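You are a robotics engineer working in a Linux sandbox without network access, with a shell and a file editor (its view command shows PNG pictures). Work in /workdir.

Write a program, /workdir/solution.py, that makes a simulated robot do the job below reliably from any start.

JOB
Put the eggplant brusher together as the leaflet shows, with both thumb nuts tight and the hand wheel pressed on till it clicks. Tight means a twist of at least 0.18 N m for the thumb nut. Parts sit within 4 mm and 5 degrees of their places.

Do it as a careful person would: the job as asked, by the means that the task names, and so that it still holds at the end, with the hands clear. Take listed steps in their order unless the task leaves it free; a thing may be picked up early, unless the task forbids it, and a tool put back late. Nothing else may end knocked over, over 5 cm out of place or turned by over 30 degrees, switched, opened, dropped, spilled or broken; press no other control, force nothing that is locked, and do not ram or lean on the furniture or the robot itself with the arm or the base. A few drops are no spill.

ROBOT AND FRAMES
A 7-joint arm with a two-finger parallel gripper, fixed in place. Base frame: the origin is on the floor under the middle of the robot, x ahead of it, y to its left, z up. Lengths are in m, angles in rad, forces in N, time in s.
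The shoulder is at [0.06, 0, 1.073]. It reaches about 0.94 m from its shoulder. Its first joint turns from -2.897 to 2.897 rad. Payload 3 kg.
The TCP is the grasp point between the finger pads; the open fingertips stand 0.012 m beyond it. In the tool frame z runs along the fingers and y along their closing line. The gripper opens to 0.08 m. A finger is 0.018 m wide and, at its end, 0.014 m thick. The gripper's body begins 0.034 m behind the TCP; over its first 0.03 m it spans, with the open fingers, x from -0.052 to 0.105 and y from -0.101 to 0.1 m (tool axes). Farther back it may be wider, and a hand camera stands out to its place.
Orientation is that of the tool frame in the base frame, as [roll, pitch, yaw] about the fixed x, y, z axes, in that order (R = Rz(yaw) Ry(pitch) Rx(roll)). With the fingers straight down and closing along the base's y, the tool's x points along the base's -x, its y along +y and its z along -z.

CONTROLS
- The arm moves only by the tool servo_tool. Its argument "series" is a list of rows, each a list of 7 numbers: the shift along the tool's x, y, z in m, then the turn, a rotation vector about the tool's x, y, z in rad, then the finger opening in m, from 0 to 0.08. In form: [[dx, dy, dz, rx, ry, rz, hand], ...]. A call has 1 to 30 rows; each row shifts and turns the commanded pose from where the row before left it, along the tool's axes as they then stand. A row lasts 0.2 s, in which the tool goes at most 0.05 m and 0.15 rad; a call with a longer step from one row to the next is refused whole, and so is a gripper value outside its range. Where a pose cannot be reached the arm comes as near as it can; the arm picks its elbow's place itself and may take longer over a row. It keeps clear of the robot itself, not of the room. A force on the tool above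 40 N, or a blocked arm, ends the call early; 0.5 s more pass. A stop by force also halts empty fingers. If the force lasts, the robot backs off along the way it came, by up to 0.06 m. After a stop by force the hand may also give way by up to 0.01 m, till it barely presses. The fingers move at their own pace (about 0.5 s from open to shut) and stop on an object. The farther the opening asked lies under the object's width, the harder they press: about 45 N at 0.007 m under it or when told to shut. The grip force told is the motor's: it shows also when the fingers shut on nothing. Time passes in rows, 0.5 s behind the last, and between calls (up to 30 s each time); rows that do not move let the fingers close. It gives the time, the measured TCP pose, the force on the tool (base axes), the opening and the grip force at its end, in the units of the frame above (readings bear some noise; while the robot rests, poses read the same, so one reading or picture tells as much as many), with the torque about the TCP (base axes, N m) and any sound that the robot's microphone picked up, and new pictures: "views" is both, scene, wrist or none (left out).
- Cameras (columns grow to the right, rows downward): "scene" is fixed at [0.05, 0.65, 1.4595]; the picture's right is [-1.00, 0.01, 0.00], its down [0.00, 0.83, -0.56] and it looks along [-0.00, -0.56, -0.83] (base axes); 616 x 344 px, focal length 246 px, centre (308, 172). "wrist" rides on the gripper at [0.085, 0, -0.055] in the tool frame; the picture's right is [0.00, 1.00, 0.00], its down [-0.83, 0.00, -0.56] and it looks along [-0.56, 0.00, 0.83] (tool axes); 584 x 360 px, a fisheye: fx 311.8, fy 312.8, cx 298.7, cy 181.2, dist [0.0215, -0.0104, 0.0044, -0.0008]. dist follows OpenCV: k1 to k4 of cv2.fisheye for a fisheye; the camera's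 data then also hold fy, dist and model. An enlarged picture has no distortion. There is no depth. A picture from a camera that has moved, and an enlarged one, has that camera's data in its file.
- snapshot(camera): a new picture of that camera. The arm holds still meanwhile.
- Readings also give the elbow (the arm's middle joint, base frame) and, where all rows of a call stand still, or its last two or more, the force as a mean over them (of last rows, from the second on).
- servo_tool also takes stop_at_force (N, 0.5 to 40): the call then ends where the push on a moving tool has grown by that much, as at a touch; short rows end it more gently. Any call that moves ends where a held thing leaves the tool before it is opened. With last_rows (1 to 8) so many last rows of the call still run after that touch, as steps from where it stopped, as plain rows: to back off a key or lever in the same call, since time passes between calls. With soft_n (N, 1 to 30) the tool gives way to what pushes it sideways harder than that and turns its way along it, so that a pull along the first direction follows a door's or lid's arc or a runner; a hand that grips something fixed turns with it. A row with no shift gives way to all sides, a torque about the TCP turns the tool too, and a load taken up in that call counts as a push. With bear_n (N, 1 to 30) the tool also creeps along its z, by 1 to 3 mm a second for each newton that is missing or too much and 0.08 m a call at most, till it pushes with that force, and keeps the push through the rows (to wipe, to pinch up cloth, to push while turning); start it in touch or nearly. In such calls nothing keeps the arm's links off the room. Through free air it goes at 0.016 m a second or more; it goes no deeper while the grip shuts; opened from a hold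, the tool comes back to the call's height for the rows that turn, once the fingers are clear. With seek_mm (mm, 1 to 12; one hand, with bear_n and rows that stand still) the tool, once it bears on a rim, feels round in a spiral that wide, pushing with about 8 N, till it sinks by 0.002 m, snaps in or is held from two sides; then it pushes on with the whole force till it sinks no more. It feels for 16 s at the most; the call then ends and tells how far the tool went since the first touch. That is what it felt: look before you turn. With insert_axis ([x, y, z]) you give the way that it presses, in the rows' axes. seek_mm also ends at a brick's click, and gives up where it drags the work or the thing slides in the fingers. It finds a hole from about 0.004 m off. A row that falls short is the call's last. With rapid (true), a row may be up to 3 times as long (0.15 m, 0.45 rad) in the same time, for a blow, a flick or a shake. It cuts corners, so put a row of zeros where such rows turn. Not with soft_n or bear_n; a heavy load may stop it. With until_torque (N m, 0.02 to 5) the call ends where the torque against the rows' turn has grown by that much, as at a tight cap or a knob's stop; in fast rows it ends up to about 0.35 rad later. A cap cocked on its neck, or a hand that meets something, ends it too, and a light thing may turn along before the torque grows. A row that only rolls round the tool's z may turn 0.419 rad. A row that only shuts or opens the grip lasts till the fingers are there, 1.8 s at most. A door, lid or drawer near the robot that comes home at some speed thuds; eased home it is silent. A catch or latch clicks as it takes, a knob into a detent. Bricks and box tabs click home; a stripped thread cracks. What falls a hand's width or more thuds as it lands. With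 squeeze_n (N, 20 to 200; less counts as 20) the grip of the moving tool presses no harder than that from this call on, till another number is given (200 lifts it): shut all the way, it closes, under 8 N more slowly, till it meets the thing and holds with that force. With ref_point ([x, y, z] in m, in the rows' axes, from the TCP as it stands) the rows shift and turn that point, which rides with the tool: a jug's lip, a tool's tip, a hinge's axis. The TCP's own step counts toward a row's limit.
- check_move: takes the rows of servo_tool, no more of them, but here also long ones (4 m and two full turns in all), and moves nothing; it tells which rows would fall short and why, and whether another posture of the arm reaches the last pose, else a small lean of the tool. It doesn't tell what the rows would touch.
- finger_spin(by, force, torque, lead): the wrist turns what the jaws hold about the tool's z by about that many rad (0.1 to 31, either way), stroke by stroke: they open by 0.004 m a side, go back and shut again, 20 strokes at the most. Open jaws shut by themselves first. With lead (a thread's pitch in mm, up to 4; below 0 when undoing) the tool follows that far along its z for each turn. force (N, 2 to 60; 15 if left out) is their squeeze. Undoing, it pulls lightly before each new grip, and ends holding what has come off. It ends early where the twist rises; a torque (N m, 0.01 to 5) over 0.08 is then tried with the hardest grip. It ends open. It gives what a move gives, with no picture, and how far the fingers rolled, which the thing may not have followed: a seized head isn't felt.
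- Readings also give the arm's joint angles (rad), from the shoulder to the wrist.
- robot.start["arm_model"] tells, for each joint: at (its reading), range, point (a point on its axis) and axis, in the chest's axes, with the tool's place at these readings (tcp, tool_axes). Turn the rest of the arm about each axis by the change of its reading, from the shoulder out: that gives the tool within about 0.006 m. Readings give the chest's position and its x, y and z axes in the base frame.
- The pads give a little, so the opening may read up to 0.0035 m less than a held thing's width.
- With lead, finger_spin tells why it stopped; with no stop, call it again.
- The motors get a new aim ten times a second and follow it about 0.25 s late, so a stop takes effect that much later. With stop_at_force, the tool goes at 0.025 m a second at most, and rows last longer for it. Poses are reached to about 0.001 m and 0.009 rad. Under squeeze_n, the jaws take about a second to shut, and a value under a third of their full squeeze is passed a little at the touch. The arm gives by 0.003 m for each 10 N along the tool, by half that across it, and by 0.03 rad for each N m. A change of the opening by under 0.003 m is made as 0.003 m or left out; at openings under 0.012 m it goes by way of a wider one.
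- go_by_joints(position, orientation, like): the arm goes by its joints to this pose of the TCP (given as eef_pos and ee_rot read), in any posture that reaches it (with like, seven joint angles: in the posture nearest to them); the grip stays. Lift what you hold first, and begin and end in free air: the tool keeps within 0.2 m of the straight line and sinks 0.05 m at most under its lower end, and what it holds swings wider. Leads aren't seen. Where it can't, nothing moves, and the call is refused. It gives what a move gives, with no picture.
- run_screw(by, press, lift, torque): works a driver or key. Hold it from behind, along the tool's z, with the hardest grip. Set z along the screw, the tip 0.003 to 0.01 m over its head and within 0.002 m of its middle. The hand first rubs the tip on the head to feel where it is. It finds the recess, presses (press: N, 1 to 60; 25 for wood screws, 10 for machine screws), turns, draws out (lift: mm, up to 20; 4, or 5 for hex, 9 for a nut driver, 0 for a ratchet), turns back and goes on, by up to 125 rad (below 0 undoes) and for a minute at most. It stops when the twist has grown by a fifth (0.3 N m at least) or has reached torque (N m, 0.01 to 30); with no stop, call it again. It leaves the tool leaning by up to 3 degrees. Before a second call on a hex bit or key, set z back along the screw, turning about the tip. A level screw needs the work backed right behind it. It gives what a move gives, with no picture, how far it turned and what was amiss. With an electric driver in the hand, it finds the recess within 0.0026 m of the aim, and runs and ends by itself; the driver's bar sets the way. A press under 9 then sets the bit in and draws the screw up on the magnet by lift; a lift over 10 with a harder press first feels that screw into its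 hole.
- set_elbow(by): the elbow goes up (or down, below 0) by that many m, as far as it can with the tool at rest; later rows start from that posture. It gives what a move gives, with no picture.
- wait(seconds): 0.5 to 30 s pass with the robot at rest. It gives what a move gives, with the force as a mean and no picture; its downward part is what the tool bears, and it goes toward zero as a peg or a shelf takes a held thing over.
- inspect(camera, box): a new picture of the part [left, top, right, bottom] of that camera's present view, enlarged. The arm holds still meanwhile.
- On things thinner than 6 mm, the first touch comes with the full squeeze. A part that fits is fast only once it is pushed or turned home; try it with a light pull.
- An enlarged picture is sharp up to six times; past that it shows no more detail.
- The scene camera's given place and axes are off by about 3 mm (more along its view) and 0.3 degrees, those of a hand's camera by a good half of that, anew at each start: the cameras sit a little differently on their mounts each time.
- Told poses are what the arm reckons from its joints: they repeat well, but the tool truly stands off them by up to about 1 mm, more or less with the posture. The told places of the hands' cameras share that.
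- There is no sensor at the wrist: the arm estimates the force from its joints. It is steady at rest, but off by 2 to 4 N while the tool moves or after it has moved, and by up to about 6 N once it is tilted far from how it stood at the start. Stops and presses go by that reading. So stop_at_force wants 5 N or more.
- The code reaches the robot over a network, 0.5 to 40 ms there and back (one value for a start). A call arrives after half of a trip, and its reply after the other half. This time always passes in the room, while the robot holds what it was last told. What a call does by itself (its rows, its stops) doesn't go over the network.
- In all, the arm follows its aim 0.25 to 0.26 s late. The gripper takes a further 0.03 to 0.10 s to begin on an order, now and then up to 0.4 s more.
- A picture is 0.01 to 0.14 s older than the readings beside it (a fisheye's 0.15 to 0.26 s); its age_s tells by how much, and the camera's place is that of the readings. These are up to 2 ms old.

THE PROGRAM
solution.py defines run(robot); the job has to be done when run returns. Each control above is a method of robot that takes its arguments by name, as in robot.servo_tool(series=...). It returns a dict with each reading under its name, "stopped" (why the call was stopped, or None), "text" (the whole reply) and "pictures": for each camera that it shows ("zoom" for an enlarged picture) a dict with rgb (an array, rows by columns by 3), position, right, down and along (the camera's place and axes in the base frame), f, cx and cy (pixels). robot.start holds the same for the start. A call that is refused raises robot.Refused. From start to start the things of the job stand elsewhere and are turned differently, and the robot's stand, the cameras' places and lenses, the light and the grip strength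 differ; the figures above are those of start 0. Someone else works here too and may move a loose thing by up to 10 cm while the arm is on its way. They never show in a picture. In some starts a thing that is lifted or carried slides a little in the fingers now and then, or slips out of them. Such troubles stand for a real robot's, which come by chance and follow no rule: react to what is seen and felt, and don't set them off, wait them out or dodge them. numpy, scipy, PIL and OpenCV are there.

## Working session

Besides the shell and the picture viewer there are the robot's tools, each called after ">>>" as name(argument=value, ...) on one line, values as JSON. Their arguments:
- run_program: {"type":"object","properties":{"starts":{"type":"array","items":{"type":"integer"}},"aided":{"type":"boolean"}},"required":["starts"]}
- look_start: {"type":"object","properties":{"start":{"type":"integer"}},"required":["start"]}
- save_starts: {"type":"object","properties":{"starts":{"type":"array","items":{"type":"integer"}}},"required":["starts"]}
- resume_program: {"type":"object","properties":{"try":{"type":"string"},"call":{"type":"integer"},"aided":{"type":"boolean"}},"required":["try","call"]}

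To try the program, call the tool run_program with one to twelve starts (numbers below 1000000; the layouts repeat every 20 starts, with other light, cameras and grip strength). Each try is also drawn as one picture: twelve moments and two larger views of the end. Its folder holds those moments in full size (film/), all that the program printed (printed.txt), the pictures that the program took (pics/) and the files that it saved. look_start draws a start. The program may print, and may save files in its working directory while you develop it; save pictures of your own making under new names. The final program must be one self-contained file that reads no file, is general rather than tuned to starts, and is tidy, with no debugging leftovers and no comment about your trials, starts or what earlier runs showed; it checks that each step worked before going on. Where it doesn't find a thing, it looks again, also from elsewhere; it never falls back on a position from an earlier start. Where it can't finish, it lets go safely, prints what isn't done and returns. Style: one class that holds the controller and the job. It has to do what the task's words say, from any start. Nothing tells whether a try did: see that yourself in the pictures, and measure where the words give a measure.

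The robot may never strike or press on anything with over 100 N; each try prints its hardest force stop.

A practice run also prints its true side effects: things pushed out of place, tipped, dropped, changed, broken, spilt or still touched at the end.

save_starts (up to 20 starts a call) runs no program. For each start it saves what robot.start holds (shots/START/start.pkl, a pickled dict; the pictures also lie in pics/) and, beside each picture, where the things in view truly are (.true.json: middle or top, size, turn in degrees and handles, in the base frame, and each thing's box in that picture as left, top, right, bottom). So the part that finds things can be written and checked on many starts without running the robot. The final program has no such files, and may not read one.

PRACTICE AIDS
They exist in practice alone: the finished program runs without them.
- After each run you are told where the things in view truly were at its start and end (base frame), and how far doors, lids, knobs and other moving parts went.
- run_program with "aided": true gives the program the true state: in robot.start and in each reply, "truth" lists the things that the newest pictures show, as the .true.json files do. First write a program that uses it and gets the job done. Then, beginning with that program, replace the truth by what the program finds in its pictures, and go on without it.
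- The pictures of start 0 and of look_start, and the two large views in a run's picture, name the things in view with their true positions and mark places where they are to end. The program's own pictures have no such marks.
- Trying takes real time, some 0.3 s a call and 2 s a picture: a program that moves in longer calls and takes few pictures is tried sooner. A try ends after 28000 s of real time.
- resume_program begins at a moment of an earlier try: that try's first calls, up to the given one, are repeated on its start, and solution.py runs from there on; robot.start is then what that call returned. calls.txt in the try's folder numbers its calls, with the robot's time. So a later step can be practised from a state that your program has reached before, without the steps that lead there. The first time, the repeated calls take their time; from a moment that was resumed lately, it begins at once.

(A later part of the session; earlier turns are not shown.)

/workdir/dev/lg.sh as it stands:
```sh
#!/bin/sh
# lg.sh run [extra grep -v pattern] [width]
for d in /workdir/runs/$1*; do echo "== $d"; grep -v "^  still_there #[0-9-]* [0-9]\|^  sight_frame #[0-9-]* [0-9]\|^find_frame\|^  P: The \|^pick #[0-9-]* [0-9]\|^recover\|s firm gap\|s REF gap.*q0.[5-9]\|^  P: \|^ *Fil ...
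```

```bash
cd /workdir; ls; ls runs | tail -15; wc -l dev/*.py; cat mk.sh rs.sh dev/l2.sh
```

```text
__pycache__
dev
mk.sh
pics
rs.sh
runs
shots
solution.py
start0
v
044_start302
045_start306
046_start325
047_start310
047_start311
047_start312
047_start314
047_start315
047_start317
047_start318
047_start319
047_start320
047_start321
047_start322
047_start324
   171 dev/a_geometry.py
   201 dev/b_parts.py
    87 dev/base.py
   446 dev/c_vision.py
    23 dev/cs.py
  1233 dev/d_job.py
    23 dev/e1.py
    21 dev/e2.py
     6 dev/ed.py
    80 dev/feas.py
    28 dev/geo.py
    12 dev/gl.py
    11 dev/gp.py
    18 dev/gq.py
    11 dev/hb.py
   125 dev/hook.py
    13 dev/lay.py
    17 dev/lf.py
    14 dev/m1.py
    10 dev/m2.py
    13 dev/m3.py
    26 dev/m4.py
    22 dev/m5.py
    12 dev/m6.py
    33 dev/m7.py
    18 dev/mont.py
    32 dev/off.py
    13 dev/plot.py
    21 dev/sheet.py
    12 dev/show.py
    20 dev/sim.py
    19 dev/sim2.py
    26 dev/sim3.py
  2051 dev/src.py
     5 dev/t1.py
    14 dev/t2.py
    18 dev/t3.py
    14 dev/t4.py
    12 dev/t5.py
     8 dev/t6.py
    10 dev/tg.py
    27 dev/th.py
    43 dev/tl.py
    14 dev/tv.py
   115 dev/vis.py
    22 dev/x_collect.py
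    16 dev/x_drag.py
    26 dev/x_drop.py
    13 dev/x_pry.py
    13 dev/x_slow.py
    12 dev/x_spin.py
    11 dev/x_turn.py
  5261 total
#!/bin/sh
cd /workdir; cat dev/a_geometry.py dev/b_parts.py dev/c_vision.py dev/d_job.py > dev/src.py
if [ "$1" = final ]; then cp dev/src.py solution.py; else cat dev/src.py dev/hook.py $1 > solution.py; fi
python3 -m py_compile solution.py
#!/bin/sh
# rs.sh run call [extra]
cd /workdir; ./mk.sh $3; echo "
RESUME='$(ls -d /workdir/runs/$1* | head -1)/state_$2.pkl'" >> solution.py
#!/bin/sh
/workdir/dev/lg.sh "$1" '^locate.*err\|^confirm #[0-9-]* [0-9]\|^plan_seat\|^plan_aside.*none\|^insert #[0-9-]* [0-9]\|^slot_in #[0-9-]* [0-9]\|finger_spin\(:\| STOP the twist\)\|^tighten #[0-9-]* [0-9]\|try 0 at\|^calibrate #[0-9-]* [0-9]\|^survey #[0-9-]* [0-9]\|heard: snap\|^press_on #[0-9-]* [0-9]\|^set_down #[0-9-]* [0-9]\|^drag #[0-9-]* [0-9]\|^pick\|^shift_frame #[0-9-]* [0-9]\|it sank and bears' ${2:-140}
```

```bash
cd /workdir; sed -n 1,490p dev/d_job.py
```

```text
# ---------------------------------------------------------------- the controller and the job

USUAL_BENCH = 0.74  # only where the search begins; the height is then measured
TRAVEL = 0.15  # the hand and its load cross the bench this high
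ELBOW_BEND = 0.74  # the elbow is never asked to stretch straighter than this
RESERVE = 0.004  # reach kept in hand, since a part never sits in the fingers quite as planned
TRIES = 6
PITCH = 1.0  # mm, of the studs
TWIST = 0.3  # N m, safely above what counts as tight
FRAME_DRAG = 0.095  # the radius at which the bench's friction acts on the frame


class Setback(Exception):
    """A step went wrong in a way that a new look and another try may mend."""


class Assembler:
    def __init__(self, robot):
        self.robot = robot
        self.state = robot.start
        self.aim = self.tool
        self.opening = min(self.state["finger_gap"], 0.08)
        self.arm = robot.start["arm_model"]
        self.chest = np.array(robot.start["chest position"])
        self.shoulder = self.chest + self.arm["point"][1]
        self.lens = robot.start["pictures"]["wrist"]
        axes = np.array([self.lens["right"], self.lens["down"], self.lens["along"]]).T
        self.camera = inv(self.tool) @ pose(self.lens["position"], turn(turn_vector(axes)))
        self.facing = np.degrees(np.arctan2(*(self.tool[:3, 3] - self.shoulder)[1::-1]))
        self.mount = np.eye(4)
        self.gains = None
        self.bench = USUAL_BENCH
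        self.centre = None  # where the frame stood at first, in the midst of the kit
        self.station = None  # where the robot last left the frame
        self.outline = None
        self.things = [Bag(name=name, kind=PARTS[name], T=None, seat=None, home=None, dropped=False, trail=[],
                           missed=[]) for name in KIT]
        self.frame, self.guard, self.board = self.things[:3]
        self.leaflet = Bag(name="leaflet", kind=LEAFLET, T=None)
        self.fixtures = []
        self.area = None
        self.tries = 0
        self.held = None
        self.hold = None
        self.clicked = False

    # ------------------------------------------------------------ moving the arm

    @property
    def tool(self):
        return pose(self.state["eef_pos"], Rotation.from_euler("xyz", self.state["ee_rot"]).as_matrix())

    def call(self, control, **arguments):
        self.state = getattr(self.robot, control)(**arguments)
        self.clicked |= any(sound in str(self.state.get("heard")) for sound in ("snap", "click"))
        if self.held and self.state["finger_gap"] < self.hold.gap - min(0.004, 0.6 * self.hold.gap):
            self.aim = self.tool
            self.lose_hold()
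        return self.state["stopped"]

    def lose_hold(self):
        thing, self.held = self.held, None
        thing.T, thing.dropped = None, True
        raise Setback(f"the {thing.name} slipped out of the fingers")

    def follow(self, targets, step=0.04, **options):
        """Moves the tool straight from pose to pose; tells why it stopped, if it did."""
        path = []
        for start, target in zip([self.aim, *targets], targets):
            way, swing = target[:3, 3] - start[:3, 3], turn_vector(start[:3, :3].T @ target[:3, :3])
            count = int(max(norm(way) / step, norm(swing) / 0.13)) + 1
            path += [blend(start, target, (i + 1) / count) for i in range(count)]
        for first in range(0, len(path), 30):
            rows = []
            for T in path[first:first + 30]:
                change = inv(self.aim) @ T
                row = np.round(np.r_[change[:3, 3], turn_vector(change[:3, :3])], 4)
                self.aim = self.aim @ pose(row[:3], turn(row[3:]))
                rows.append(row.tolist() + [self.opening])
            stopped = self.call("servo_tool", series=rows, **options)
            if stopped:
                self.aim = self.tool
                return stopped
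        return None

    def glide(self, target, **options):
        """Moves the tool straight to a pose; tells whether it got there without a stop."""
        start = self.aim
        stopped = self.follow([target], **options)
        if stopped and "row's line" in stopped:
            way = target[:3, 3] - start[:3, 3]
            self.aim = blend(start, target, (self.tool[:3, 3] - start[:3, 3]) @ way / max(way @ way, 1e-9))
        return not stopped

    def move(self, target, **options):
        if not self.glide(target, **options):
            raise Setback("the hand was stopped on its way")
        if norm(self.tool[:3, 3] - target[:3, 3]) > 0.012:
            self.aim = self.tool
            raise Setback("the hand fell short of its aim")

    def creep(self, target):
        """A move close to things, which ends at a touch."""
        self.move(target, step=0.005, stop_at_force=9)

    def settle(self):
        """Lets the arm come to rest in free air; if it stands off its aim, the next move makes up for that."""
        self.call("wait", seconds=0.5)
        if norm(self.tool[:3, 3] - self.aim[:3, 3]) > 0.8 * MM:
            self.aim = pose(self.tool[:3, 3], self.aim[:3, :3])
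        if norm(turn_vector(self.tool[:3, :3].T @ self.aim[:3, :3])) > 0.012:
            self.aim = pose(self.aim[:3, 3], self.tool[:3, :3])

    def set_opening(self, opening):
        self.opening = float(np.clip(opening, 0, 0.08))
        for _ in range(2):
            self.call("servo_tool", series=[[0, 0, 0, 0, 0, 0, self.opening]] * 2)
            if abs(self.state["finger_gap"] - self.opening) < 0.003 or not opening and self.state["finger_force"] > 15:
                break

    def raised(self, poses):
        """The poses lifted till the hand and its load are at the travelling height."""
        body = [(hand(0.08), np.eye(4))] + ([(self.held.kind.blocks, self.hold.T)] if self.held else [])
        lowest = (poses[..., 2, :3] @ block_corners(gather(body)).reshape(-1, 3).T).min(-1) + poses[..., 2, 3]
        return shifted(poses, np.maximum(self.bench + TRAVEL - lowest, 0)[..., None] * UP)

    def climb(self, start):
        """The way from a pose up to the travelling height; at full stretch the arm draws in as it goes."""
        above = self.raised(start)
        if self.reaches(above[None])[0]:
            return [above]
        inward = unit((self.shoulder - start[:3, 3]) * (1, 1, 0))
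        rungs = np.array([[shifted(blend(start, above, share), back * inward) for back in np.arange(0, 0.1, 0.006)]
                          for share in (0.25, 0.5, 0.75, 1)])
        fine = self.reaches(rungs.reshape(-1, 4, 4)).reshape(4, -1)
        return list(rungs[range(4), fine.argmax(1)])

    def rise(self):
        if self.raised(self.aim)[2, 3] > self.aim[2, 3] + 0.003:
            for T in self.climb(self.aim):
                self.move(T)

    def travel(self, target):
        """Up, across by the joints, and down to a pose."""
        self.rise()
        *below, above = self.climb(target)
        joints, _ = self.postures(above[None])
        try:
            stopped = self.call("go_by_joints", position=above[:3, 3].tolist(), like=joints[0].tolist(),
                                orientation=Rotation.from_matrix(above[:3, :3]).as_euler("xyz").tolist())
            self.aim = self.tool
        except self.robot.Refused:
            stopped = not self.glide(above)
        if stopped:
            raise Setback("the arm was stopped on its way across")
        if above[2, 3] > target[2, 3] + 0.002:
            for T in below[::-1] + [target]:
                self.move(T)

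    def carry(self, target):
        """Takes the held thing straight across till it hovers over a pose, no higher than the things below call for."""
        joints, goal = np.array(self.state["joint angles"]), self.postures(target[None])[0][0]
        way = target[:3, 3] - self.aim[:3, 3]
        shares = np.linspace(0, 1, 3 + int(max(norm(way) / 0.015, np.abs(goal - joints).max() / 0.12)))[:, None]
        path = self.kinematics(joints + shares * (goal - joints))[0]
        path[:, :3, 3] = self.aim[:3, 3] + shares * (way + 0.025 * UP)
        path[0], path[-1] = self.aim, shifted(target, 0.025 * UP)
        around = self.obstacles(path[:, :3, 3])
        lifts = np.zeros(len(path))
        for lift in np.arange(0, 0.2, 0.01):
            poses = shifted(path, lift * UP)
            lifts[(clearance(poses, hand(self.hold.gap), around) < 0.012)
                  | (clearance(poses @ self.hold.T, self.held.kind.blocks, around) < 0.012)] = lift + 0.01
        lifts = np.minimum(np.maximum.accumulate(np.r_[lifts[1:], 0].clip(lifts)),
                           np.maximum.accumulate(np.r_[0, lifts[:-1]].clip(lifts)[::-1])[::-1])
        path = shifted(path, lifts[:, None] * UP)
        if not self.reaches(path).all() or self.follow(path):
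            self.travel(path[-1])

    def kinematics(self, joints):
        """Tool poses for rows of joint angles, with the joints' axes and points."""
        T = np.tile(pose(self.chest), (len(joints), 1, 1))
        axes, points = [], []
        for i in range(7):
            axis, point = unit(np.array(self.arm["axis"][i])), np.array(self.arm["point"][i])
            axes.append(T[:, :3, :3] @ axis)
            points.append(T[:, :3, :3] @ point + T[:, :3, 3])
            step = np.tile(np.eye(4), (len(joints), 1, 1))
            step[:, :3, :3] = turn((joints[:, i, None] - self.arm["at"][i]) * axis)
            step[:, :3, 3] = point - step[:, :3, :3] @ point
            T = T @ step
        return T @ pose(self.arm["tcp"], np.array(self.arm["tool_axes"]).T), np.stack(axes, 1), np.stack(points, 1)

    def postures(self, poses):
        """Joint angles with the elbow up for some poses, and which of the poses they reach."""
        low, high = (np.array(self.arm["range"]) + (0.1, -0.1)).T
        low[3] = ELBOW_BEND
        wrist = poses[:, :3, 3] - 0.2 * poses[:, :3, 2] - self.shoulder
        joints = np.tile([0.0, 0.3, 0.0, 1.8, 0.0, 1.0, 0.0], (len(poses), 1))
        joints[:, 0] = np.arctan2(wrist[:, 1], wrist[:, 0])
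        middle = (low[6] + high[6]) / 2
        heading = np.arctan2(-poses[:, 0, 1], poses[:, 1, 1])
        joints[:, 6] = (joints[:, 0] - heading - middle + np.pi) % (2 * np.pi) - np.pi + middle
        for _ in range(30):
            T, axes, points = self.kinematics(joints)
            error = np.c_[poses[:, :3, 3] - T[:, :3, 3], 0.3 * turn_vector(poses[:, :3, :3] @ T[:, :3, :3].swapaxes(1, 2))]
            J = np.concatenate([np.cross(axes, T[:, None, :3, 3] - points), 0.3 * axes], 2)
            pull = J @ error[..., None]
            stuck = (joints <= low) & (pull[..., 0] < 0) | (joints >= high) & (pull[..., 0] > 0)
            damping = np.array([1, 1, 100, 1, 1, 1, 1]) * 1e-4 + stuck
            step = np.linalg.solve(J @ J.swapaxes(1, 2) + damping[:, None] * np.eye(7), pull)[..., 0]
            joints = np.clip(joints + step / np.maximum(np.abs(step).max(1, keepdims=True) / 0.4, 1), low, high)
        fine = norm(error, axis=1) < MM
        deep = fine & (points[:, 5, 2] < self.bench + 0.17)
        if deep.any():
            wrists = np.array([pose(point) for point in points[deep, 5]])
            fine[deep] = clearance(wrists, WRIST, self.obstacles(points[deep, 5])) > 0
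        return joints, fine

    def reaches(self, *paths):
        """For stacks of poses of equal length: where all of them can be reached."""
        return self.postures(np.concatenate(paths))[1].reshape(len(paths), -1).all(0)

    # ------------------------------------------------------------ what stands where

    def others(self, *but):
        """The things whose places are known, with the seated ones where the frame now has them."""
        for thing in self.things:
            if thing.seat:
                thing.T = None if self.frame.T is None else self.frame.T @ thing.home
        return [t for t in self.things + self.fixtures + [self.leaflet]
                if t.T is not None and t is not self.held and not any(t is b for b in but)]

    def carried(self, thing):
        """A thing, with the parts that are seated on it."""
        return [thing] + [t for t in self.things if t.seat and thing is self.frame]

    def beside(self, thing):
        return self.others(*self.carried(thing))

    def obstacles(self, near, *but, dip=0):
        """The bench and the blocks within the hand's sweep of some points; dip: mm of room under the bench's edge."""
        bench = [(blocks([(-2000, 2000, -2000, 2000, -100, -dip)]), pose(self.bench * UP))]
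        if dip:
            middle, (length, width), yaw = cv2.minAreaRect(self.outline * 1000)
            top = blocks([(-length / 2 - 6, length / 2 + 6, -width / 2 - 6, width / 2 + 6, -100, 0)])
            bench.append((top, drawn(*middle, self.bench / MM, angles(z=yaw))))
        around = gather(bench + [(t.kind.blocks, t.T) for t in self.others(*but)])
        close = norm(around.centres[:, None] - np.atleast_2d(near), axis=2).min(1) - norm(around.halves, axis=1) < 0.25
        return Bag(centres=around.centres[close], halves=around.halves[close], axes=around.axes[close])

    def picture(self, point, half):
        """An enlarged picture from where the hand is, reaching about half a width round a point."""
        self.settle()
        x, y, z = apply(inv(self.tool @ self.camera), point)
        pixel = self.lens["f"] * np.arctan2(np.hypot(x, y), z) * unit(np.array([x, y])) + (self.lens["cx"], self.lens["cy"])
        size = np.array(self.lens["rgb"].shape[1::-1])
        side = np.clip(self.lens["f"] * np.arctan2(half, norm([x, y, z])), 25, size[1] / 2)
        pixel = np.clip(pixel, side, size - side)
        reply = self.robot.inspect(camera="wrist", box=[int(v) for v in np.r_[pixel - side, pixel + side]])
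        picture = reply["pictures"]["zoom"]
        if self.gains is None:
            self.gains = white_balance(picture["rgb"])
        if self.gains is None:
            return None
        view = make_view(picture, self.gains, self.mount, gather([(blocks(fingers(self.state["finger_gap"])), self.tool)]))
        self.mark_field(view)
        return view

    def mark_field(self, view):
        """Marks the part of a view where loose things can be: the bench before the leaflet."""
        pixels = np.stack(np.meshgrid(np.arange(0, view.shape[1], 4), np.arange(0, view.shape[0], 4)), -1)
        points = on_level(view, pixels, self.bench + 0.01)
        field = np.ones(pixels.shape[:2], bool) if self.outline is None else self.on_bench(points, -0.01)
        if self.leaflet.T is not None:
            field &= (points - self.leaflet.T[:3, 3]) @ np.cross(UP, self.leaflet.T[:3, 0]) < 0.03
            field &= ~paint(view.shape, outlines(view, LEAFLET, self.leaflet.T))[::4, ::4]
        view.field = cv2.resize(np.uint8(field), view.shape[::-1]) > 0

    def on_bench(self, points, margin):
        return inset(self.outline, points) > margin

    def ground(self, thing):
        """The height of the bench under a thing, or of the board if the thing's middle is over that."""
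        if self.board.T is not None:
            slab = apply(self.board.T, self.board.kind.corners)
            if inset(hull(slab), apply(thing.T, thing.kind.middle)) > 0:
                return self.bench + self.board.kind.height
        return self.bench

    def viewpoints(self, points, distance, elevation, count, but=(), start=0):
        """Tool poses that see some points well and from different sides; start turns the first one (degrees)."""
        centre = points.mean(0)
        outward = np.degrees(np.arctan2(*(centre - self.shoulder)[1::-1]))
        options = np.array(list(product(range(-180, 180, 15), (0, 9, -9, 18, -18))), float)
        poses = []
        for heading, steeper in options:
            R = angles(z=outward + heading) @ angles(y=min(elevation + steeper, 88) + 90) @ angles(z=90)
            poses.append(pose(centre - distance * R[:, 2], R @ angles(x=-5)) @ inv(self.camera))
        poses = np.array(poses)
        around = self.obstacles(centre + 0.1 * UP, *but)
        fine = self.reaches(poses, self.raised(poses)) & (clearance(poses, hand(0.08), around) > 0.025)
        if not fine.any():
            return []
        options, poses = options[fine], poses[fine]
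        hidden = [behind_blocks(around, points, (T @ self.camera)[:3, 3]).mean() for T in poses]
        cost = 150 * np.array(hidden) + np.abs(options[:, 1])
        apart = np.abs((options[:, 0] - start - 75 * self.tries + 180) % 360 - 180)
        chosen = [np.argmin(cost + 0.2 * apart)]
        while len(chosen) < count:
            apart = np.abs((options[:, :1] - options[chosen, 0] + 180) % 360 - 180).min(1)
            chosen.append(np.argmin(cost + np.maximum(100 - apart, 0) + 0.1 * np.abs(options[:, 0])))
        return poses[sorted(set(chosen), key=lambda i: options[i, 0])]

    def look(self, points, half, distance, elevation, count=1, **choice):
        points = np.atleast_2d(points)
        views = []
        for T in self.viewpoints(points, distance, elevation, count, **choice):
            self.travel(T)
            views.append(self.picture(points.mean(0), half))
        return [v for v in views if v]

    def look_at(self, thing, least=0.0):
        """Two close views of a thing from different sides; other ones at each try."""
        self.set_opening(0.08)
        return self.look(apply(thing.T, thing.kind.corners), max(thing.kind.size / 2 + 0.06, least), 0.3,
                         61 - 10 * (self.tries % 2), 2, but=self.carried(thing), start=50)

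    def remeasure(self, thing, views, spread):
        others = self.beside(thing)
        maps = [shrink(v, thing.kind, others, apply(thing.T, thing.kind.corners)[:, 2].min()) for v in views]
        return measure(views, maps, thing.kind, thing.T, others, spread)

    def search(self, thing, views, heights, guess=None, least=FOUND):
        """Looks for a thing in the views, at some heights over the bench; it is then known, or not."""
        flat = thing.name in ("frame", "board", "packet")
        find = detect(views, thing.kind, self.beside(thing), self.bench + (0 if flat else heights[0]),
                      LEVEL if flat else LOOSE, (0,) if flat else heights - heights[0], guess, least, thing.dropped,
                      thing.missed if least < SURE else (), self.station if thing is self.frame else None)
        thing.T = find.T if find and self.on_bench(apply(find.T, thing.kind.middle), -0.01) else None
        return thing.T is not None

    def update(self, views, *but):
        """Checks the loose things that the views show; tells whether one is not where it was."""
        gone = []
        for thing in self.things:
            if thing.T is None or thing.seat or any(thing is b for b in but):
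                continue
            centre = apply(thing.T, thing.kind.middle)
            if not any(in_picture(v, project(v, centre), -thing.kind.size / 4 * pixels_per_m(v, centre)) for v in views):
                continue
            fit = self.remeasure(thing, views, STANDING if thing.name in ("frame", "board") else KNOWN)
            if fit.denied:
                gone.append(thing)
            elif fit.seen > 0.4 and fit.score > FOUND:
                thing.T = fit.T
        for thing in gone:
            thing.T = None
        return bool(gone)

    def find_frame(self):
        """Wide looks round the robot, till the frame shows with the bench round it."""
        ring = np.array([angles(z=a)[:, 0] * 0.135 for a in range(0, 360, 10)])
        for swing in (0, 40, -40, 80, -80, 120, -120):
            outward = angles(z=self.facing + swing + 13 * self.tries)[:, 0]
            self.gains = None
            views = self.look((self.shoulder + 0.62 * outward) * (1, 1, 0) + self.bench * UP, 0.42, 0.62, 68)
            self.chart(views)
            find = detect(views, self.frame.kind, [], self.bench, (20, 20, 20, 0.1, 0.1, 10))
            self.outline = self.gains = None
            if find and find.score > SURE and has_colour(views, "bench", apply(find.T, ring)).mean() > 0.15:
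                self.frame.T = find.T
                return views
        raise Setback("the frame is not in sight")

    def calibrate(self):
        """Measures the frame, the bench's height and the camera's mount together, from views all round and a touch."""
        kind = self.frame.kind
        views = self.look(apply(self.frame.T, kind.corners), 0.16, 0.36, 61, 4, but=[self.frame])
        find = detect(views, kind, [], self.frame.T[2, 3], (10, 10, 10, 0.1, 0.1, 10), np.arange(-0.06, 0.061, 0.006))
        if not find:
            self.frame.T = None
            raise Setback("the frame is not where it was")
        T = find.T
        for touched in (False, True):
            self.mount = np.eye(4)
            for view in views:
                view.T = view.told
            T, quality = fit_edges(views, kind, T, T, (5, 5, 0.01 if touched else 5, 0.01, 0.01, 2), [],
                                   (6, 4, 3, 2, 1.5, 1, 0.7, 0.5, 0.5), self.mount)
            self.frame.T, self.bench = T, T[2, 3]
            if quality < 0.5:
                raise Setback("the views of the frame disagree")
            if not touched:
                T = shifted(T, self.touch_wall() * UP)

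    def touch_wall(self):
        """Feels for the top of a wall of the frame; how far above the seen place it is."""
        spots = np.array([self.frame.T @ drawn(x, y, 87, angles(z=z) @ DOWN)
                          for x, y, z in product((87, -87), (-52, 44), (0, 180))])
        spots = spots[self.reaches(spots, self.raised(spots))]
        if not len(spots):
            raise Setback("the frame is out of reach")
        spot = min(spots, key=lambda T: norm(T[:3, 3] - self.shoulder))
        self.set_opening(0)
        self.travel(shifted(spot, 0.04 * UP))
        self.creep(shifted(spot, 0.007 * UP))
        touched = not self.glide(shifted(spot, -0.01 * UP), step=0.001, stop_at_force=6)
        above = self.tool[2, 3] - spot[2, 3]
        self.rise()
        self.set_opening(0.08)
        if not touched:
            raise Setback("the frame's wall was not felt")
        return above

    def survey(self, wanted=()):
        """Overviews of the bench; finds whatever is not known, with more views while something wanted is missing."""
        self.set_opening(0.08)
        out = unit((self.centre - self.shoulder) * (1, 1, 0))
        rounds = [[(-0.08, -0.2, 0), (-0.08, 0, 0), (-0.08, 0.22, 0)],
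                  [(-0.05, -0.12, 90), (-0.05, 0.14, -90)],
                  [(-0.22, -0.3, 0), (-0.22, 0.35, 0), (0.05, -0.38, 0), (0.05, 0.42, 0)]]
        views = []
        for stops in rounds:
            for ahead, left, side in stops:
                views += self.look(self.centre + ahead * out + left * np.cross(UP, out), 0.25, 0.5, 74, start=side)
            self.chart(views)
            self.update(views)
            for least, thing in product((SURE, FOUND), self.things):
                if thing.T is None and not thing.seat:
                    if self.search(thing, views, np.arange(0, 0.1 if thing.dropped else 0.021, 0.004), least=least):
                        self.take_note(thing, views)
            if all(t.T is not None for t in [self.frame, *wanted]):
                return
        for thing in self.things:
            thing.missed.clear()
        raise Setback("not found: " + ", ".join(t.name for t in [self.frame, *wanted] if t.T is None))

    def chart(self, views):
        """Adds what the views show of the bench top to its outline."""
        points = [bench_points(v, self.bench) for v in views] + [self.outline] * (self.outline is not None)
        if sum(map(len, points)) > 2:
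            self.outline = hull(np.vstack(points))
        for view in views:
            self.mark_field(view)

    def take_note(self, thing, views):
        """What a newly found thing tells about its surroundings."""
        brushes = [t for t in self.things if t.name.endswith("brush") and t.T is not None]
        if thing is self.board:
            holder = self.centre if self.guard.T is None else self.guard.T[:3, 3]
            if apply(inv(thing.T), holder)[1] < 0:
                thing.T = thing.T @ pose(R=angles(z=180))
            back = thing.T[:3, 1] * np.sign(thing.T[:3, 1] @ (thing.T[:3, 3] - self.shoulder))
            edge = find_leaflet(views, self.centre, back)
            if edge is not None:
                self.leaflet.T = edge @ pose(R=angles(x=-30))
            for view in views:
                self.mark_field(view)
        elif len(brushes) == 2 and not self.fixtures:
            centre = np.mean([t.T[:3, 3] for t in brushes], 0) * (1, 1, 0) + self.bench * UP
            yaw = np.degrees(np.arctan2(brushes[1].T[1, 0], brushes[1].T[0, 0]))
            self.fixtures.append(Bag(name="roller rest", kind=ROLLER_REST, T=pose(centre, angles(z=yaw))))

    def locate(self, thing):
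        """Measures a thing and its neighbours from two sides."""
        kind = thing.kind
        middle, low = apply(thing.T, kind.middle), apply(thing.T, kind.corners)[:, 2].min() - self.bench
        views = self.look_at(thing)
        moved = self.update(views, thing)
        if not self.search(thing, views, np.arange(max(low - 0.02, 0), max(low, 0) + 0.02, 0.002), thing.T):
            thing.missed.append(middle)
            raise Setback(f"the {thing.name} is not where it was")
        level = levelled(kind, thing.T)
        if attitude_gap(kind, level, thing.T) < 3:
            sunk = max(self.ground(thing) - apply(level, kind.corners)[:, 2].min(), 0)
            thing.T = shifted(level, sunk * UP)
            thing.T = self.remeasure(thing, views, (2, 2, 0.1 if sunk else 1, 0.1, 0.1, 2)).T
        if moved:
            T = thing.T
            self.survey([thing])
            if norm(thing.T[:3, 3] - T[:3, 3]) > 0.005:
                raise Setback(f"the {thing.name} has been moved")
            thing.T = T

    # ------------------------------------------------------------ choosing grips

    def room(self, poses, openings, around, ways=(np.zeros(3),)):
        """The hand's clearance at poses, backed off from them along its fingers, and shifted by other ways."""
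```

```bash
cd /workdir; sed -n 490,850p dev/d_job.py
```

```text
        """The hand's clearance at poses, backed off from them along its fingers, and shifted by other ways."""
        result = np.zeros(len(poses))
        for opening in np.unique(openings):
            some = poses[openings == opening]
            path = [shifted(some, -back * some[:, :3, 2]) for back in (0.012, 0.025)] + [shifted(some, w) for w in ways]
            result[openings == opening] = clearance(np.concatenate(path), hand(opening), around).reshape(len(path), -1).min(0)
        return result

    def screened(self, thing, tools):
        """At which poses of the tool other things stand between the hand camera and a part."""
        around = self.obstacles(thing.T[:3, 3], thing)
        points = apply(thing.T, thing.kind.middle) + 0.012 * np.array([[1, 0, 1], [-1, 0, 1], [0, 1, 1], [0, -1, 1]])
        return np.array([behind_blocks(around, points, eye).any() for eye in (tools @ self.camera)[:, :3, 3]])

    def pick_costs(self, thing, picks, widths, dip=0):
        """What it costs to take a thing with the tool at each pose, and how far to open beyond its width."""
        here = gather([(self.obstacles(thing.T[:3, 3], thing, dip=dip), np.eye(4)), (thing.kind.blocks, thing.T)])
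        margins = np.array([0.012, 0.008, 0.005])
        costs = np.array([crowding(self.room(picks, widths + m, here), 0.0007) for m in margins])
        cost = costs.min(0)
        fine = np.flatnonzero(np.isfinite(cost))
        if len(fine):
            cost[fine] += 15 * self.screened(thing, picks[fine])
            cost[fine[~self.reaches(picks[fine], self.raised(picks[fine]))]] = np.inf
        return cost, margins[costs.argmin(0)]

    def put_costs(self, thing, puts, widths, entry):
        """What it costs to set a thing down with the tool at each pose, and how far to open beyond its width."""
        there = self.obstacles(puts[:, :3, 3], thing)
        margins = np.array([0.008, 0.0036])
        least, reserve = (-0.0018, 0) if thing is self.held else (-0.0008, RESERVE)
        costs = np.array([crowding(self.room(puts, widths + m, there, (0 * entry, entry)), least) for m in margins])
        costs = costs / 2 + [[0], [3]]
        cost = costs.min(0)
        fine = np.flatnonzero(np.isfinite(cost))
        if len(fine):
            far = shifted(puts[fine], reserve * unit((puts[fine, :3, 3] - self.shoulder) * (1, 1, 0)))
            cost[fine[~self.reaches(far, shifted(far, entry), self.raised(far))]] = np.inf
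        return cost, margins[costs.argmin(0)]

    def plan(self, thing, goals, extra, entry, slant=MOST_LEAN, tip=0):
        """The best grip and goal for a thing, which enters its goal from goal + entry; a held thing keeps its grip.

        tip: the thing is let go this many degrees off its goal, swung round the closing line, and settles by itself.
        """
        kind = thing.kind
        if thing is self.held:
            grips, widths, cost = inv(self.hold.T)[None], np.array([self.hold.width]), np.zeros(1)
            pick_cost = np.zeros(1)
        else:
            upright = lean(thing.T @ kind.grips) < MOST_LEAN
            grips, widths = kind.grips[upright], kind.widths[upright]
            cost = kind.costs[upright] + 0.6 * lean(thing.T @ grips)
            pick_cost = np.full(len(grips), np.nan)
        margins = np.zeros(len(grips))
        tipped = grips @ pose(R=angles(y=tip))
        slants = np.degrees(np.arccos(np.clip(-goals[:, 2, :3] @ tipped[:, :3, 2].T, -1, 1)))
        slants[clearance(shifted(goals, entry), kind.blocks, self.obstacles(goals[:, :3, 3], thing)) < 0.001] = 180
        cost = cost + 0.8 * slants + extra[:, None]
        pairs = np.argwhere(slants < slant)[np.argsort(cost[slants < slant], kind="stable")]
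        best = Bag(cost=np.inf)
        while len(pairs) and cost[tuple(pairs[0])] < best.cost:
            (g, i), pairs = pairs[:300].T, pairs[300:]
            new = np.unique(i[np.isnan(pick_cost[i])])
            if len(new):
                pick_cost[new], margins[new] = self.pick_costs(thing, thing.T @ grips[new], widths[new])
                pairs = pairs[~np.isinf(pick_cost[pairs[:, 1]])]
            total = cost[g, i] + pick_cost[i]
            g, i, total = (v[total < best.cost] for v in (g, i, total))
            if len(g):
                put_cost, release = self.put_costs(thing, goals[g] @ tipped[i], widths[i], entry)
                k = np.argmin(total + put_cost)
                if total[k] + put_cost[k] < best.cost:
                    g, i = g[k], i[k]
                    best = Bag(cost=total[k] + put_cost[k], goal=goals[g] @ tipped[i] @ inv(grips[i]), index=g,
                               grip=grips[i], path=[grips[i]], width=widths[i], span=widths[i], margin=margins[i],
                               release=release[k])
        return best if np.isfinite(best.cost) else None

    def plan_seat(self, thing, seat):
        goals = self.frame.T @ seat.poses
        return self.plan(thing, goals, 6 * (1 - goals[:, 2, 2]), self.frame.T[:3, :3] @ seat.entry,
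                         seat.slant + 4 * (thing is self.held))

    def free_spots(self, thing):
        """A few places on the bench where the kit was laid out, clear of other things and within easy reach."""
        radius = thing.kind.size / 2
        x, y = np.meshgrid(*[np.arange(-0.4, 0.41, 0.02)] * 2)
        points = self.centre + np.c_[x.ravel(), y.ravel(), 0 * x.ravel()]
        points = points[self.on_bench(points, radius + 0.02) & (inset(self.area, points) > radius - 0.07)]
        around = gather([(t.kind.blocks, t.T) for t in self.others(thing)])
        local = np.einsum("nmi,mij->nmj", points[:, None] - around.centres, around.axes)
        gaps = norm(np.maximum(np.abs(local) - around.halves, 0), axis=2) - radius
        tall = block_corners(around)[..., 2].max(1) > self.bench + 0.05
        merit = (np.minimum(gaps.min(1), 0.03) + 0.5 * np.minimum(gaps[:, tall].min(1), 0.1)
                 - 0.4 * np.maximum(np.abs(norm((points - self.shoulder)[:, :2], axis=1) - 0.54) - 0.1, 0))
        merit[gaps.min(1) < 0.005] = -np.inf
        spots = []
        while len(spots) < 3 and np.isfinite(merit).any():
            spots.append(points[np.argmax(merit)])
            merit[norm(points - spots[-1], axis=1) < 0.05] = -np.inf
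        return spots

    def serves(self, thing, T, seat, better):
        """Whether a thing that lay at a pose could be taken for its seat, or be laid down in a better way."""
        truth = thing.T, self.held
        thing.T, self.held = T, None
        found = self.plan_seat(thing, seat) or any(next(self.plan_rests(thing, way), None) for way in better)
        thing.T, self.held = truth
        return bool(found)

    def plan_rests(self, thing, attitudes):
        """Poses on free spots, in some attitudes and facing any way, each with a move that lays a thing there."""
        kind = thing.kind
        yaws = range(0, 360, 30 if kind.axis == 0 else 15)
        choices = list(product(enumerate(self.free_spots(thing)), attitudes, yaws))
        goals = np.array([resting(kind, angles(z=yaw) @ R, spot, self.bench) for (_, spot), R, yaw in choices])
        costs = np.array([8.0 * i for (i, _), _, _ in choices])
        for tips in [[0]] + [[kind.steady, -kind.steady]] * bool(kind.steady):
            while np.isfinite(costs).any():
                plans = [self.plan(thing, goals, costs, 0.02 * UP, tip=tip) for tip in tips]
                plan = min(filter(None, plans), key=lambda plan: plan.cost, default=None)
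                if not plan:
                    break
                plan.goal = shifted(plan.goal, (self.bench - apply(plan.goal, kind.corners)[:, 2].min()) * UP)
                goal = goals[plan.index]
                yield goal, plan
                costs[[norm((T - goal)[:3, 3]) < 0.02 and attitude_gap(kind, T, goal) < 20 for T in goals]] = np.inf

    def plan_aside(self, thing, seat, tumble=True):
        """A move to a free spot from which the thing can be taken for its seat, or else as near to that as can be.

        tumble: a thing that lies the right way up may be laid down in another way.
        """
        kind = thing.kind
        now = levelled(kind, self.tool @ self.hold.T if thing is self.held else thing.T)[:3, :3]
        homes = seat.poses[:1] if kind.axis != 0 else seat.poses[::len(seat.poses) // 7 + 1]
        rests = kind.rests[:1] if favour(kind, now) and not tumble else kind.rests[:2]
        ways = [[R @ home[:3, :3] for home in homes] for R in rests] + [[now]]
        for rank, way in enumerate(ways):
            plans = []
            for goal, plan in islice(self.plan_rests(thing, way), 12):
                plan.cost += 150 * rank
                if self.serves(thing, goal, seat, ways[:rank]):
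                    return plan
                plans.append(plan)
            if plans:
                return plans[len(thing.trail) % len(plans)]
        return None

    def plan_drag(self, thing, plumb):
        """A slide into the open, unless the thing would topple or roll far.

        plumb: only if that frees a grip, with upright fingers, and not for a nut on its side.
        """
        def merit(way):
            if not self.on_bench(corners + way, 0.01).all():
                return -np.inf
            room = self.room(shifted(thing.T @ kind.grips[good], way), kind.widths[good] + 0.008, around).max()
            rolled = norm(np.cross(way, thing.T[:3, kind.axis])) if rolls else 0
            return min(room, 0.008) - 0.1 * rolled if room > 0 or not plumb else -np.inf

        kind = thing.kind
        corners, around = apply(thing.T, kind.corners), self.obstacles(apply(thing.T, kind.middle), thing)
        good = np.argsort(kind.costs + lean(thing.T @ kind.grips))[:40]
        rolls = kind.axis is not None and abs(thing.T[2, kind.axis]) < 0.5
        if np.ptp(corners[:, 2]) > 0.035 or thing.name == "pan" or rolls and plumb:
            return None
        return self.plan_slide(thing, merit, 0.14, 12, plumb)

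    def plan_ledge(self, thing):
        """A slide of the fallen guard to where a corner of it stands out over the bench's edge, or nearer to that."""
        def merit(way):
            safe = self.on_bench(centre + way + 0.4 * (corners - centre), 0).all()
            return min(-inset(self.outline, corners + way).min(), 0.045) if safe else -np.inf

        corners, centre = apply(thing.T, thing.kind.corners), apply(thing.T, thing.kind.middle)
        return self.plan_slide(thing, merit, 0.3, 3, False) if abs(thing.T[2, 1]) > 0.5 else None

    def plan_slide(self, thing, merit, longest, step, plumb):
        """The free straight way of most merit, out of headings a step apart, and where to bear on the thing for it."""
        kind, centre = thing.kind, apply(thing.T, thing.kind.middle)
        around = self.obstacles(centre + (longest - 0.14) * np.r_[np.eye(3), -np.eye(3)], thing)
        lifted = shifted(thing.T, 0.0025 * UP)
        least = min(clearance(lifted[None], kind.blocks, around)[0], 0.0015) - 0.0007
        options = []
        for heading in range(0, 360, step):
            ways = np.arange(0.005, longest + MM, 0.005)[:, None] * angles(z=heading)[:, 0]
            gaps = np.minimum.accumulate(clearance(shifted(np.tile(lifted, (len(ways), 1, 1)), ways), kind.blocks, around))
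            for way, gap in zip(ways[gaps > least][3::3], gaps[3::3]):
                been = any(norm(centre + way - place) < 0.02 for place in thing.trail)
                far = max(norm((centre + way - self.shoulder)[:2]) - 0.7, 0)
                worth = merit(way) + 0.5 * min(gap, 0.002) - 0.025 * norm(way) - 0.02 * been - 0.1 * far
                options += [(worth, way)] * int(np.isfinite(worth))
        over = fingertips_on(thing, [(0, 0)] if plumb else [*product((0, 12, -12, 20, -20), (0, 4, -4)),
                                                            *product([0], (12, -12, 25, -25))])
        for worth, way in sorted(options, key=lambda o: -o[0])[:20]:
            touches = shifted(over, -0.004 * unit(way))  # borne on behind its middle, it won't trip forward
            room = self.room(touches, np.zeros(len(touches)), around, [share * way for share in (0, 0.33, 0.67, 1)])
            cost = crowding(room, 0.002 * plumb) + lean(touches) - 500 * np.minimum(room, 0.015)
            fine = np.flatnonzero(np.isfinite(cost))
            if len(fine):
                fine = fine[self.reaches(touches[fine], shifted(touches[fine], way), self.raised(touches[fine]))]
            if len(fine):
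                return Bag(cost=-5000 * worth, touch=touches[fine[np.argmin(cost[fine])]], way=way)
        return None

    def plan_pry(self, thing, seat):
        """A grip on a long edge of the fallen guard, with the fingers askew to it, and the way that swings it upright."""
        kind = thing.kind
        few, backs = (lean(kind.grips) < 50) & (kind.grips[:, 2, 3] > 0.075), (-7, 0, 5, 10, 13)
        grips = np.concatenate([drawn(0, 0, back) @ kind.grips[few] for back in backs])
        puts = [self.frame.T @ home @ grips for home in seat.poses]
        costs = np.concatenate([kind.costs[few] + 3 * back for back in backs]) + lean(grips)
        costs += np.min([self.put_costs(thing, put, np.full(len(put), 0.005), seat.entry)[0] for put in puts], 0)
        options = []
        for T, roll in product((thing.T, thing.T @ drawn(0, 0, 85, angles(x=180))), range(0, 81, 10)):
            rise = -np.degrees(np.arctan2(T[2, 1], T[2, 2]))
            picks, gaps = askew(grips, roll * np.sign(rise))
            fine = np.flatnonzero(np.isfinite(costs) & (gaps < 0.068) & (lean(T @ picks) < MOST_LEAN))
            if roll < abs(rise) < 100 and len(fine):
                cost, margins = self.pick_costs(thing, T @ picks[fine], gaps[fine].round(3), dip=20)
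                options += [Bag(cost=c + costs[i] + 2 * roll, T=T, rise=rise, roll=roll * np.sign(rise), grip=grips[i],
                                width=0.005, margin=m) for i, c, m in zip(fine, cost, margins) if np.isfinite(c)]
        around, shares = self.obstacles(thing.T[:3, 3], thing, dip=20), np.linspace(0, 1, 9)
        for plan in sorted(options, key=lambda plan: plan.cost)[:60]:
            tools, gaps = zip(*(askew(plan.grip, (1 - share) * plan.roll) for share in shares))
            arc = np.array([plan.T @ pose(R=angles(x=share * plan.rise)) for share in shares]) @ tools
            for drift in (0, 0.3, 0.6, 1):  # where the arc meets things, the foot is drawn after the hand
                path = shifted(arc, drift * shares[:, None] * (arc[0] - arc)[:, :3, 3] * (1, 1, 0))
                if (self.room(path, np.array(gaps), around) > 0).all() and self.reaches(path).all():
                    thing.T, plan.path, plan.span = plan.T, inv(plan.T) @ path, gaps[0]
                    return plan
        return None

    def spare(self, thing, seat, frames):
        """For poses of the frame: the reach and the room left over when a part is brought to its seat plumb."""
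        radii = np.arange(0.5, 1, 0.002)
        ladder = np.array([pose((self.shoulder[0] + r, self.shoulder[1], self.bench + 0.09), DOWN) for r in radii])
        span = radii[self.reaches(ladder)].max() - RESERVE
        kind, home = seat.kind, max(seat.poses, key=lambda T: T[2, 2])
        around = self.obstacles(frames[:, :3, 3], thing, *self.carried(self.frame))
        before = frames @ shifted(home, seat.entry)
        best = np.full(len(frames), -np.inf)
        good = np.argsort(kind.costs + 1.4 * lean(home @ kind.grips), kind="stable")[:80]
        room = self.room(home @ kind.grips[good], kind.widths[good] + 0.0036, self.frame_blocks(), (0 * UP, seat.entry))
        for i in good[room > min(room.max() - MM, 0)][:6]:
            tools = np.concatenate([frames @ home, before]) @ kind.grips[i]
            reach = span - norm((tools[:, :3, 3] - self.shoulder)[:, :2], axis=1)
            room = clearance(tools, hand(kind.widths[i] + 0.008), around)
            best = np.maximum(best, np.minimum(reach, room).reshape(2, -1).min(0))
        return np.minimum(best, clearance(before, kind.blocks, around))

    def plan_shift(self, thing, seat):
        """A move of the frame that leaves more to spare at a seat."""
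        return self.plan_pull(lambda frames: self.spare(thing, seat, frames)).first

    def plan_retreat(self, thing, seat):
        """A move of the frame that makes room for the hand to grip a part beside it, or else to drag it."""
        def leeway(frames):
            poses = (inv(frames)[:, None] @ tools[fine]).reshape(-1, 4, 4)
            room = self.room(poses, np.tile(openings[fine], len(frames)), self.frame_blocks()).reshape(len(frames), -1)
            return np.minimum(room.max(1), self.spare(thing, seat, frames) + 0.003)

        kind, around = thing.kind, self.obstacles(thing.T[:3, 3], thing, *self.carried(self.frame))
        good = np.argsort(kind.costs + lean(thing.T @ kind.grips), kind="stable")[:60]
        over = fingertips_on(thing, [(0, 0)])
        for tools, openings in ((thing.T @ kind.grips[good], kind.widths[good] + 0.008), (over, np.zeros(len(over)))):
            fine = np.flatnonzero((self.room(tools, openings, around) > 0.002) & self.reaches(tools, self.raised(tools)))
            fine = fine[:12]
            best = self.plan_pull(leeway) if len(fine) else None
            if best and best.leeway > 0.002:
                return best.first
        return None

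    def plan_release(self, thing, seat):
        """A move of the frame away from a part that is wedged against it."""
        def leeway(frames):
            gaps = clearance(inv(frames) @ thing.T, thing.kind.blocks, self.frame_blocks())
            return np.minimum(gaps - 0.005, self.spare(thing, seat, frames) + 0.003)

        return self.plan_pull(leeway).first

    def frame_blocks(self):
        return gather([(self.frame.kind.blocks, np.eye(4))] + [(t.kind.blocks, t.home) for t in self.things if t.seat])

    def pulls(self, T):
        """The pulls at its walls that the frame has room for if it stands at a pose; it swings round as it follows."""
        frame, kind = self.frame, self.frame.kind
        grips = kind.grips[lean(T @ kind.grips) < 35]
        truth, frame.T = frame.T, T
        body, around = self.frame_blocks(), self.obstacles(T[:3, 3], *self.carried(frame))
        costs, margins = self.pick_costs(frame, T @ grips, np.full(len(grips), kind.widths[0]))
        frame.T = truth
        costs += lean(T @ grips)
        lifted = shifted(T, 0.007 * UP)
        least = min(clearance(lifted[None], body, around)[0] - 0.001, 0.005)
        ways = np.array([length * angles(z=a)[:, 0] for length in np.arange(0.01, 0.061, 0.01) for a in range(0, 360, 15)])
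        for spot in np.unique(grips[np.isfinite(costs), :3, 3], axis=0):
            i = np.argmin(np.where(norm(grips[:, :3, 3] - spot, axis=1) < MM, costs, np.inf))
            pick = T @ grips[i]
            arm = (pick - T)[:3, 3] * (1, 1, 0)
            moves = np.array([[pose(pick[:3, 3] + s * way, turn(s * np.cross(arm, way) / (arm @ arm + FRAME_DRAG ** 2)))
                               @ pose(-pick[:3, 3]) for way in ways] for s in (0.33, 0.67, 1)])
            gaps = np.minimum(clearance((moves @ lifted).reshape(-1, 4, 4), body, around),
                              clearance((moves @ pick).reshape(-1, 4, 4), hand(0.03), around)).reshape(3, -1).min(0)
            middles = (moves[-1] @ T)[:, :3, 3]
            fine = (gaps > least) & self.on_bench(middles, 0.11) & (norm(middles - self.centre, axis=1) < 0.15)
            for k in np.flatnonzero(fine & self.reaches(moves[-1] @ pick)):
                yield Bag(cost=0, grip=grips[i], path=[grips[i]], width=kind.widths[0], span=kind.widths[0],
                          margin=margins[i], move=moves[-1, k], effort=0.0005 + 0.03 * norm(ways[k]))

    def plan_pull(self, leeway):
        """The first of the few short pulls at the frame that gain most leeway."""
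        now = leeway(self.frame.T[None])[0]
        best = Bag(T=self.frame.T, first=None, effort=0.0, leeway=now, worth=now + 0.0015)
        front = [best]
        for depth in range(5):
            if best.leeway > (0.001 if depth else 0.004):
                break
            reached = [Bag(T=pull.move @ node.T, first=node.first or pull, effort=node.effort + pull.effort)
                       for node in front for pull in self.pulls(node.T)]
            for first in range(0, len(reached), 200):
                some = reached[first:first + 200]
                for node, value in zip(some, leeway(np.array([node.T for node in some]))):
                    node.leeway, node.worth = value, min(value, 0.012) - node.effort
            front = []
            for node in sorted(reached, key=lambda node: -node.worth):
                if len(front) < 6 and all(norm((node.T - other.T)[:3] * (0.1, 0.1, 0, 1)) > 0.04 for other in front):
                    front.append(node)
            best = max([best] + front, key=lambda node: node.worth)
        return best

    def next_move(self, thing, seat):
        """The best thing to do with a loose part, as (cost, action, plan); what twice failed to move it is passed over."""
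        shift, retreat, release = ((self.shift_frame, planner, seat)
                                   for planner in (self.plan_shift, self.plan_retreat, self.plan_release))
        if thing is self.guard:
            remedies = [(self.pry, self.plan_pry, seat), shift, (self.drag, self.plan_ledge), retreat, release]
        else:
            remedies = [shift, (self.lay_aside, self.plan_aside, seat, False), (self.drag, self.plan_drag, True), retreat,
                        (self.drag, self.plan_drag, False), (self.lay_aside, self.plan_aside, seat, True), release]
        futile = sum(norm(apply(thing.T, thing.kind.middle) - place) < 0.005 for place in thing.trail) // 2
        moves = []
        for rank, (action, planner, *arguments) in enumerate([(self.fetch, self.plan_seat, seat)] + remedies):
            plan = planner(thing, *arguments)
            if plan:
                moves.append((1000 * rank + plan.cost, action, plan))
                if rank == 0 or len(moves) > futile:
                    return moves[-1]
        return moves[futile % len(moves)] if moves else (np.inf, None, None)

    # ------------------------------------------------------------ handling parts

    def grasp(self, thing, plan):
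        """Looks once more from just above and grips the thing; if the plan's path goes on, it is raised along that."""
        first, *onward = plan.path
        self.set_opening(plan.span + plan.margin)
        self.travel(shifted(backed(thing.T @ first), 0.04 * UP))
        thing.T = self.still_there(thing)
        self.creep(backed(thing.T @ first))
```

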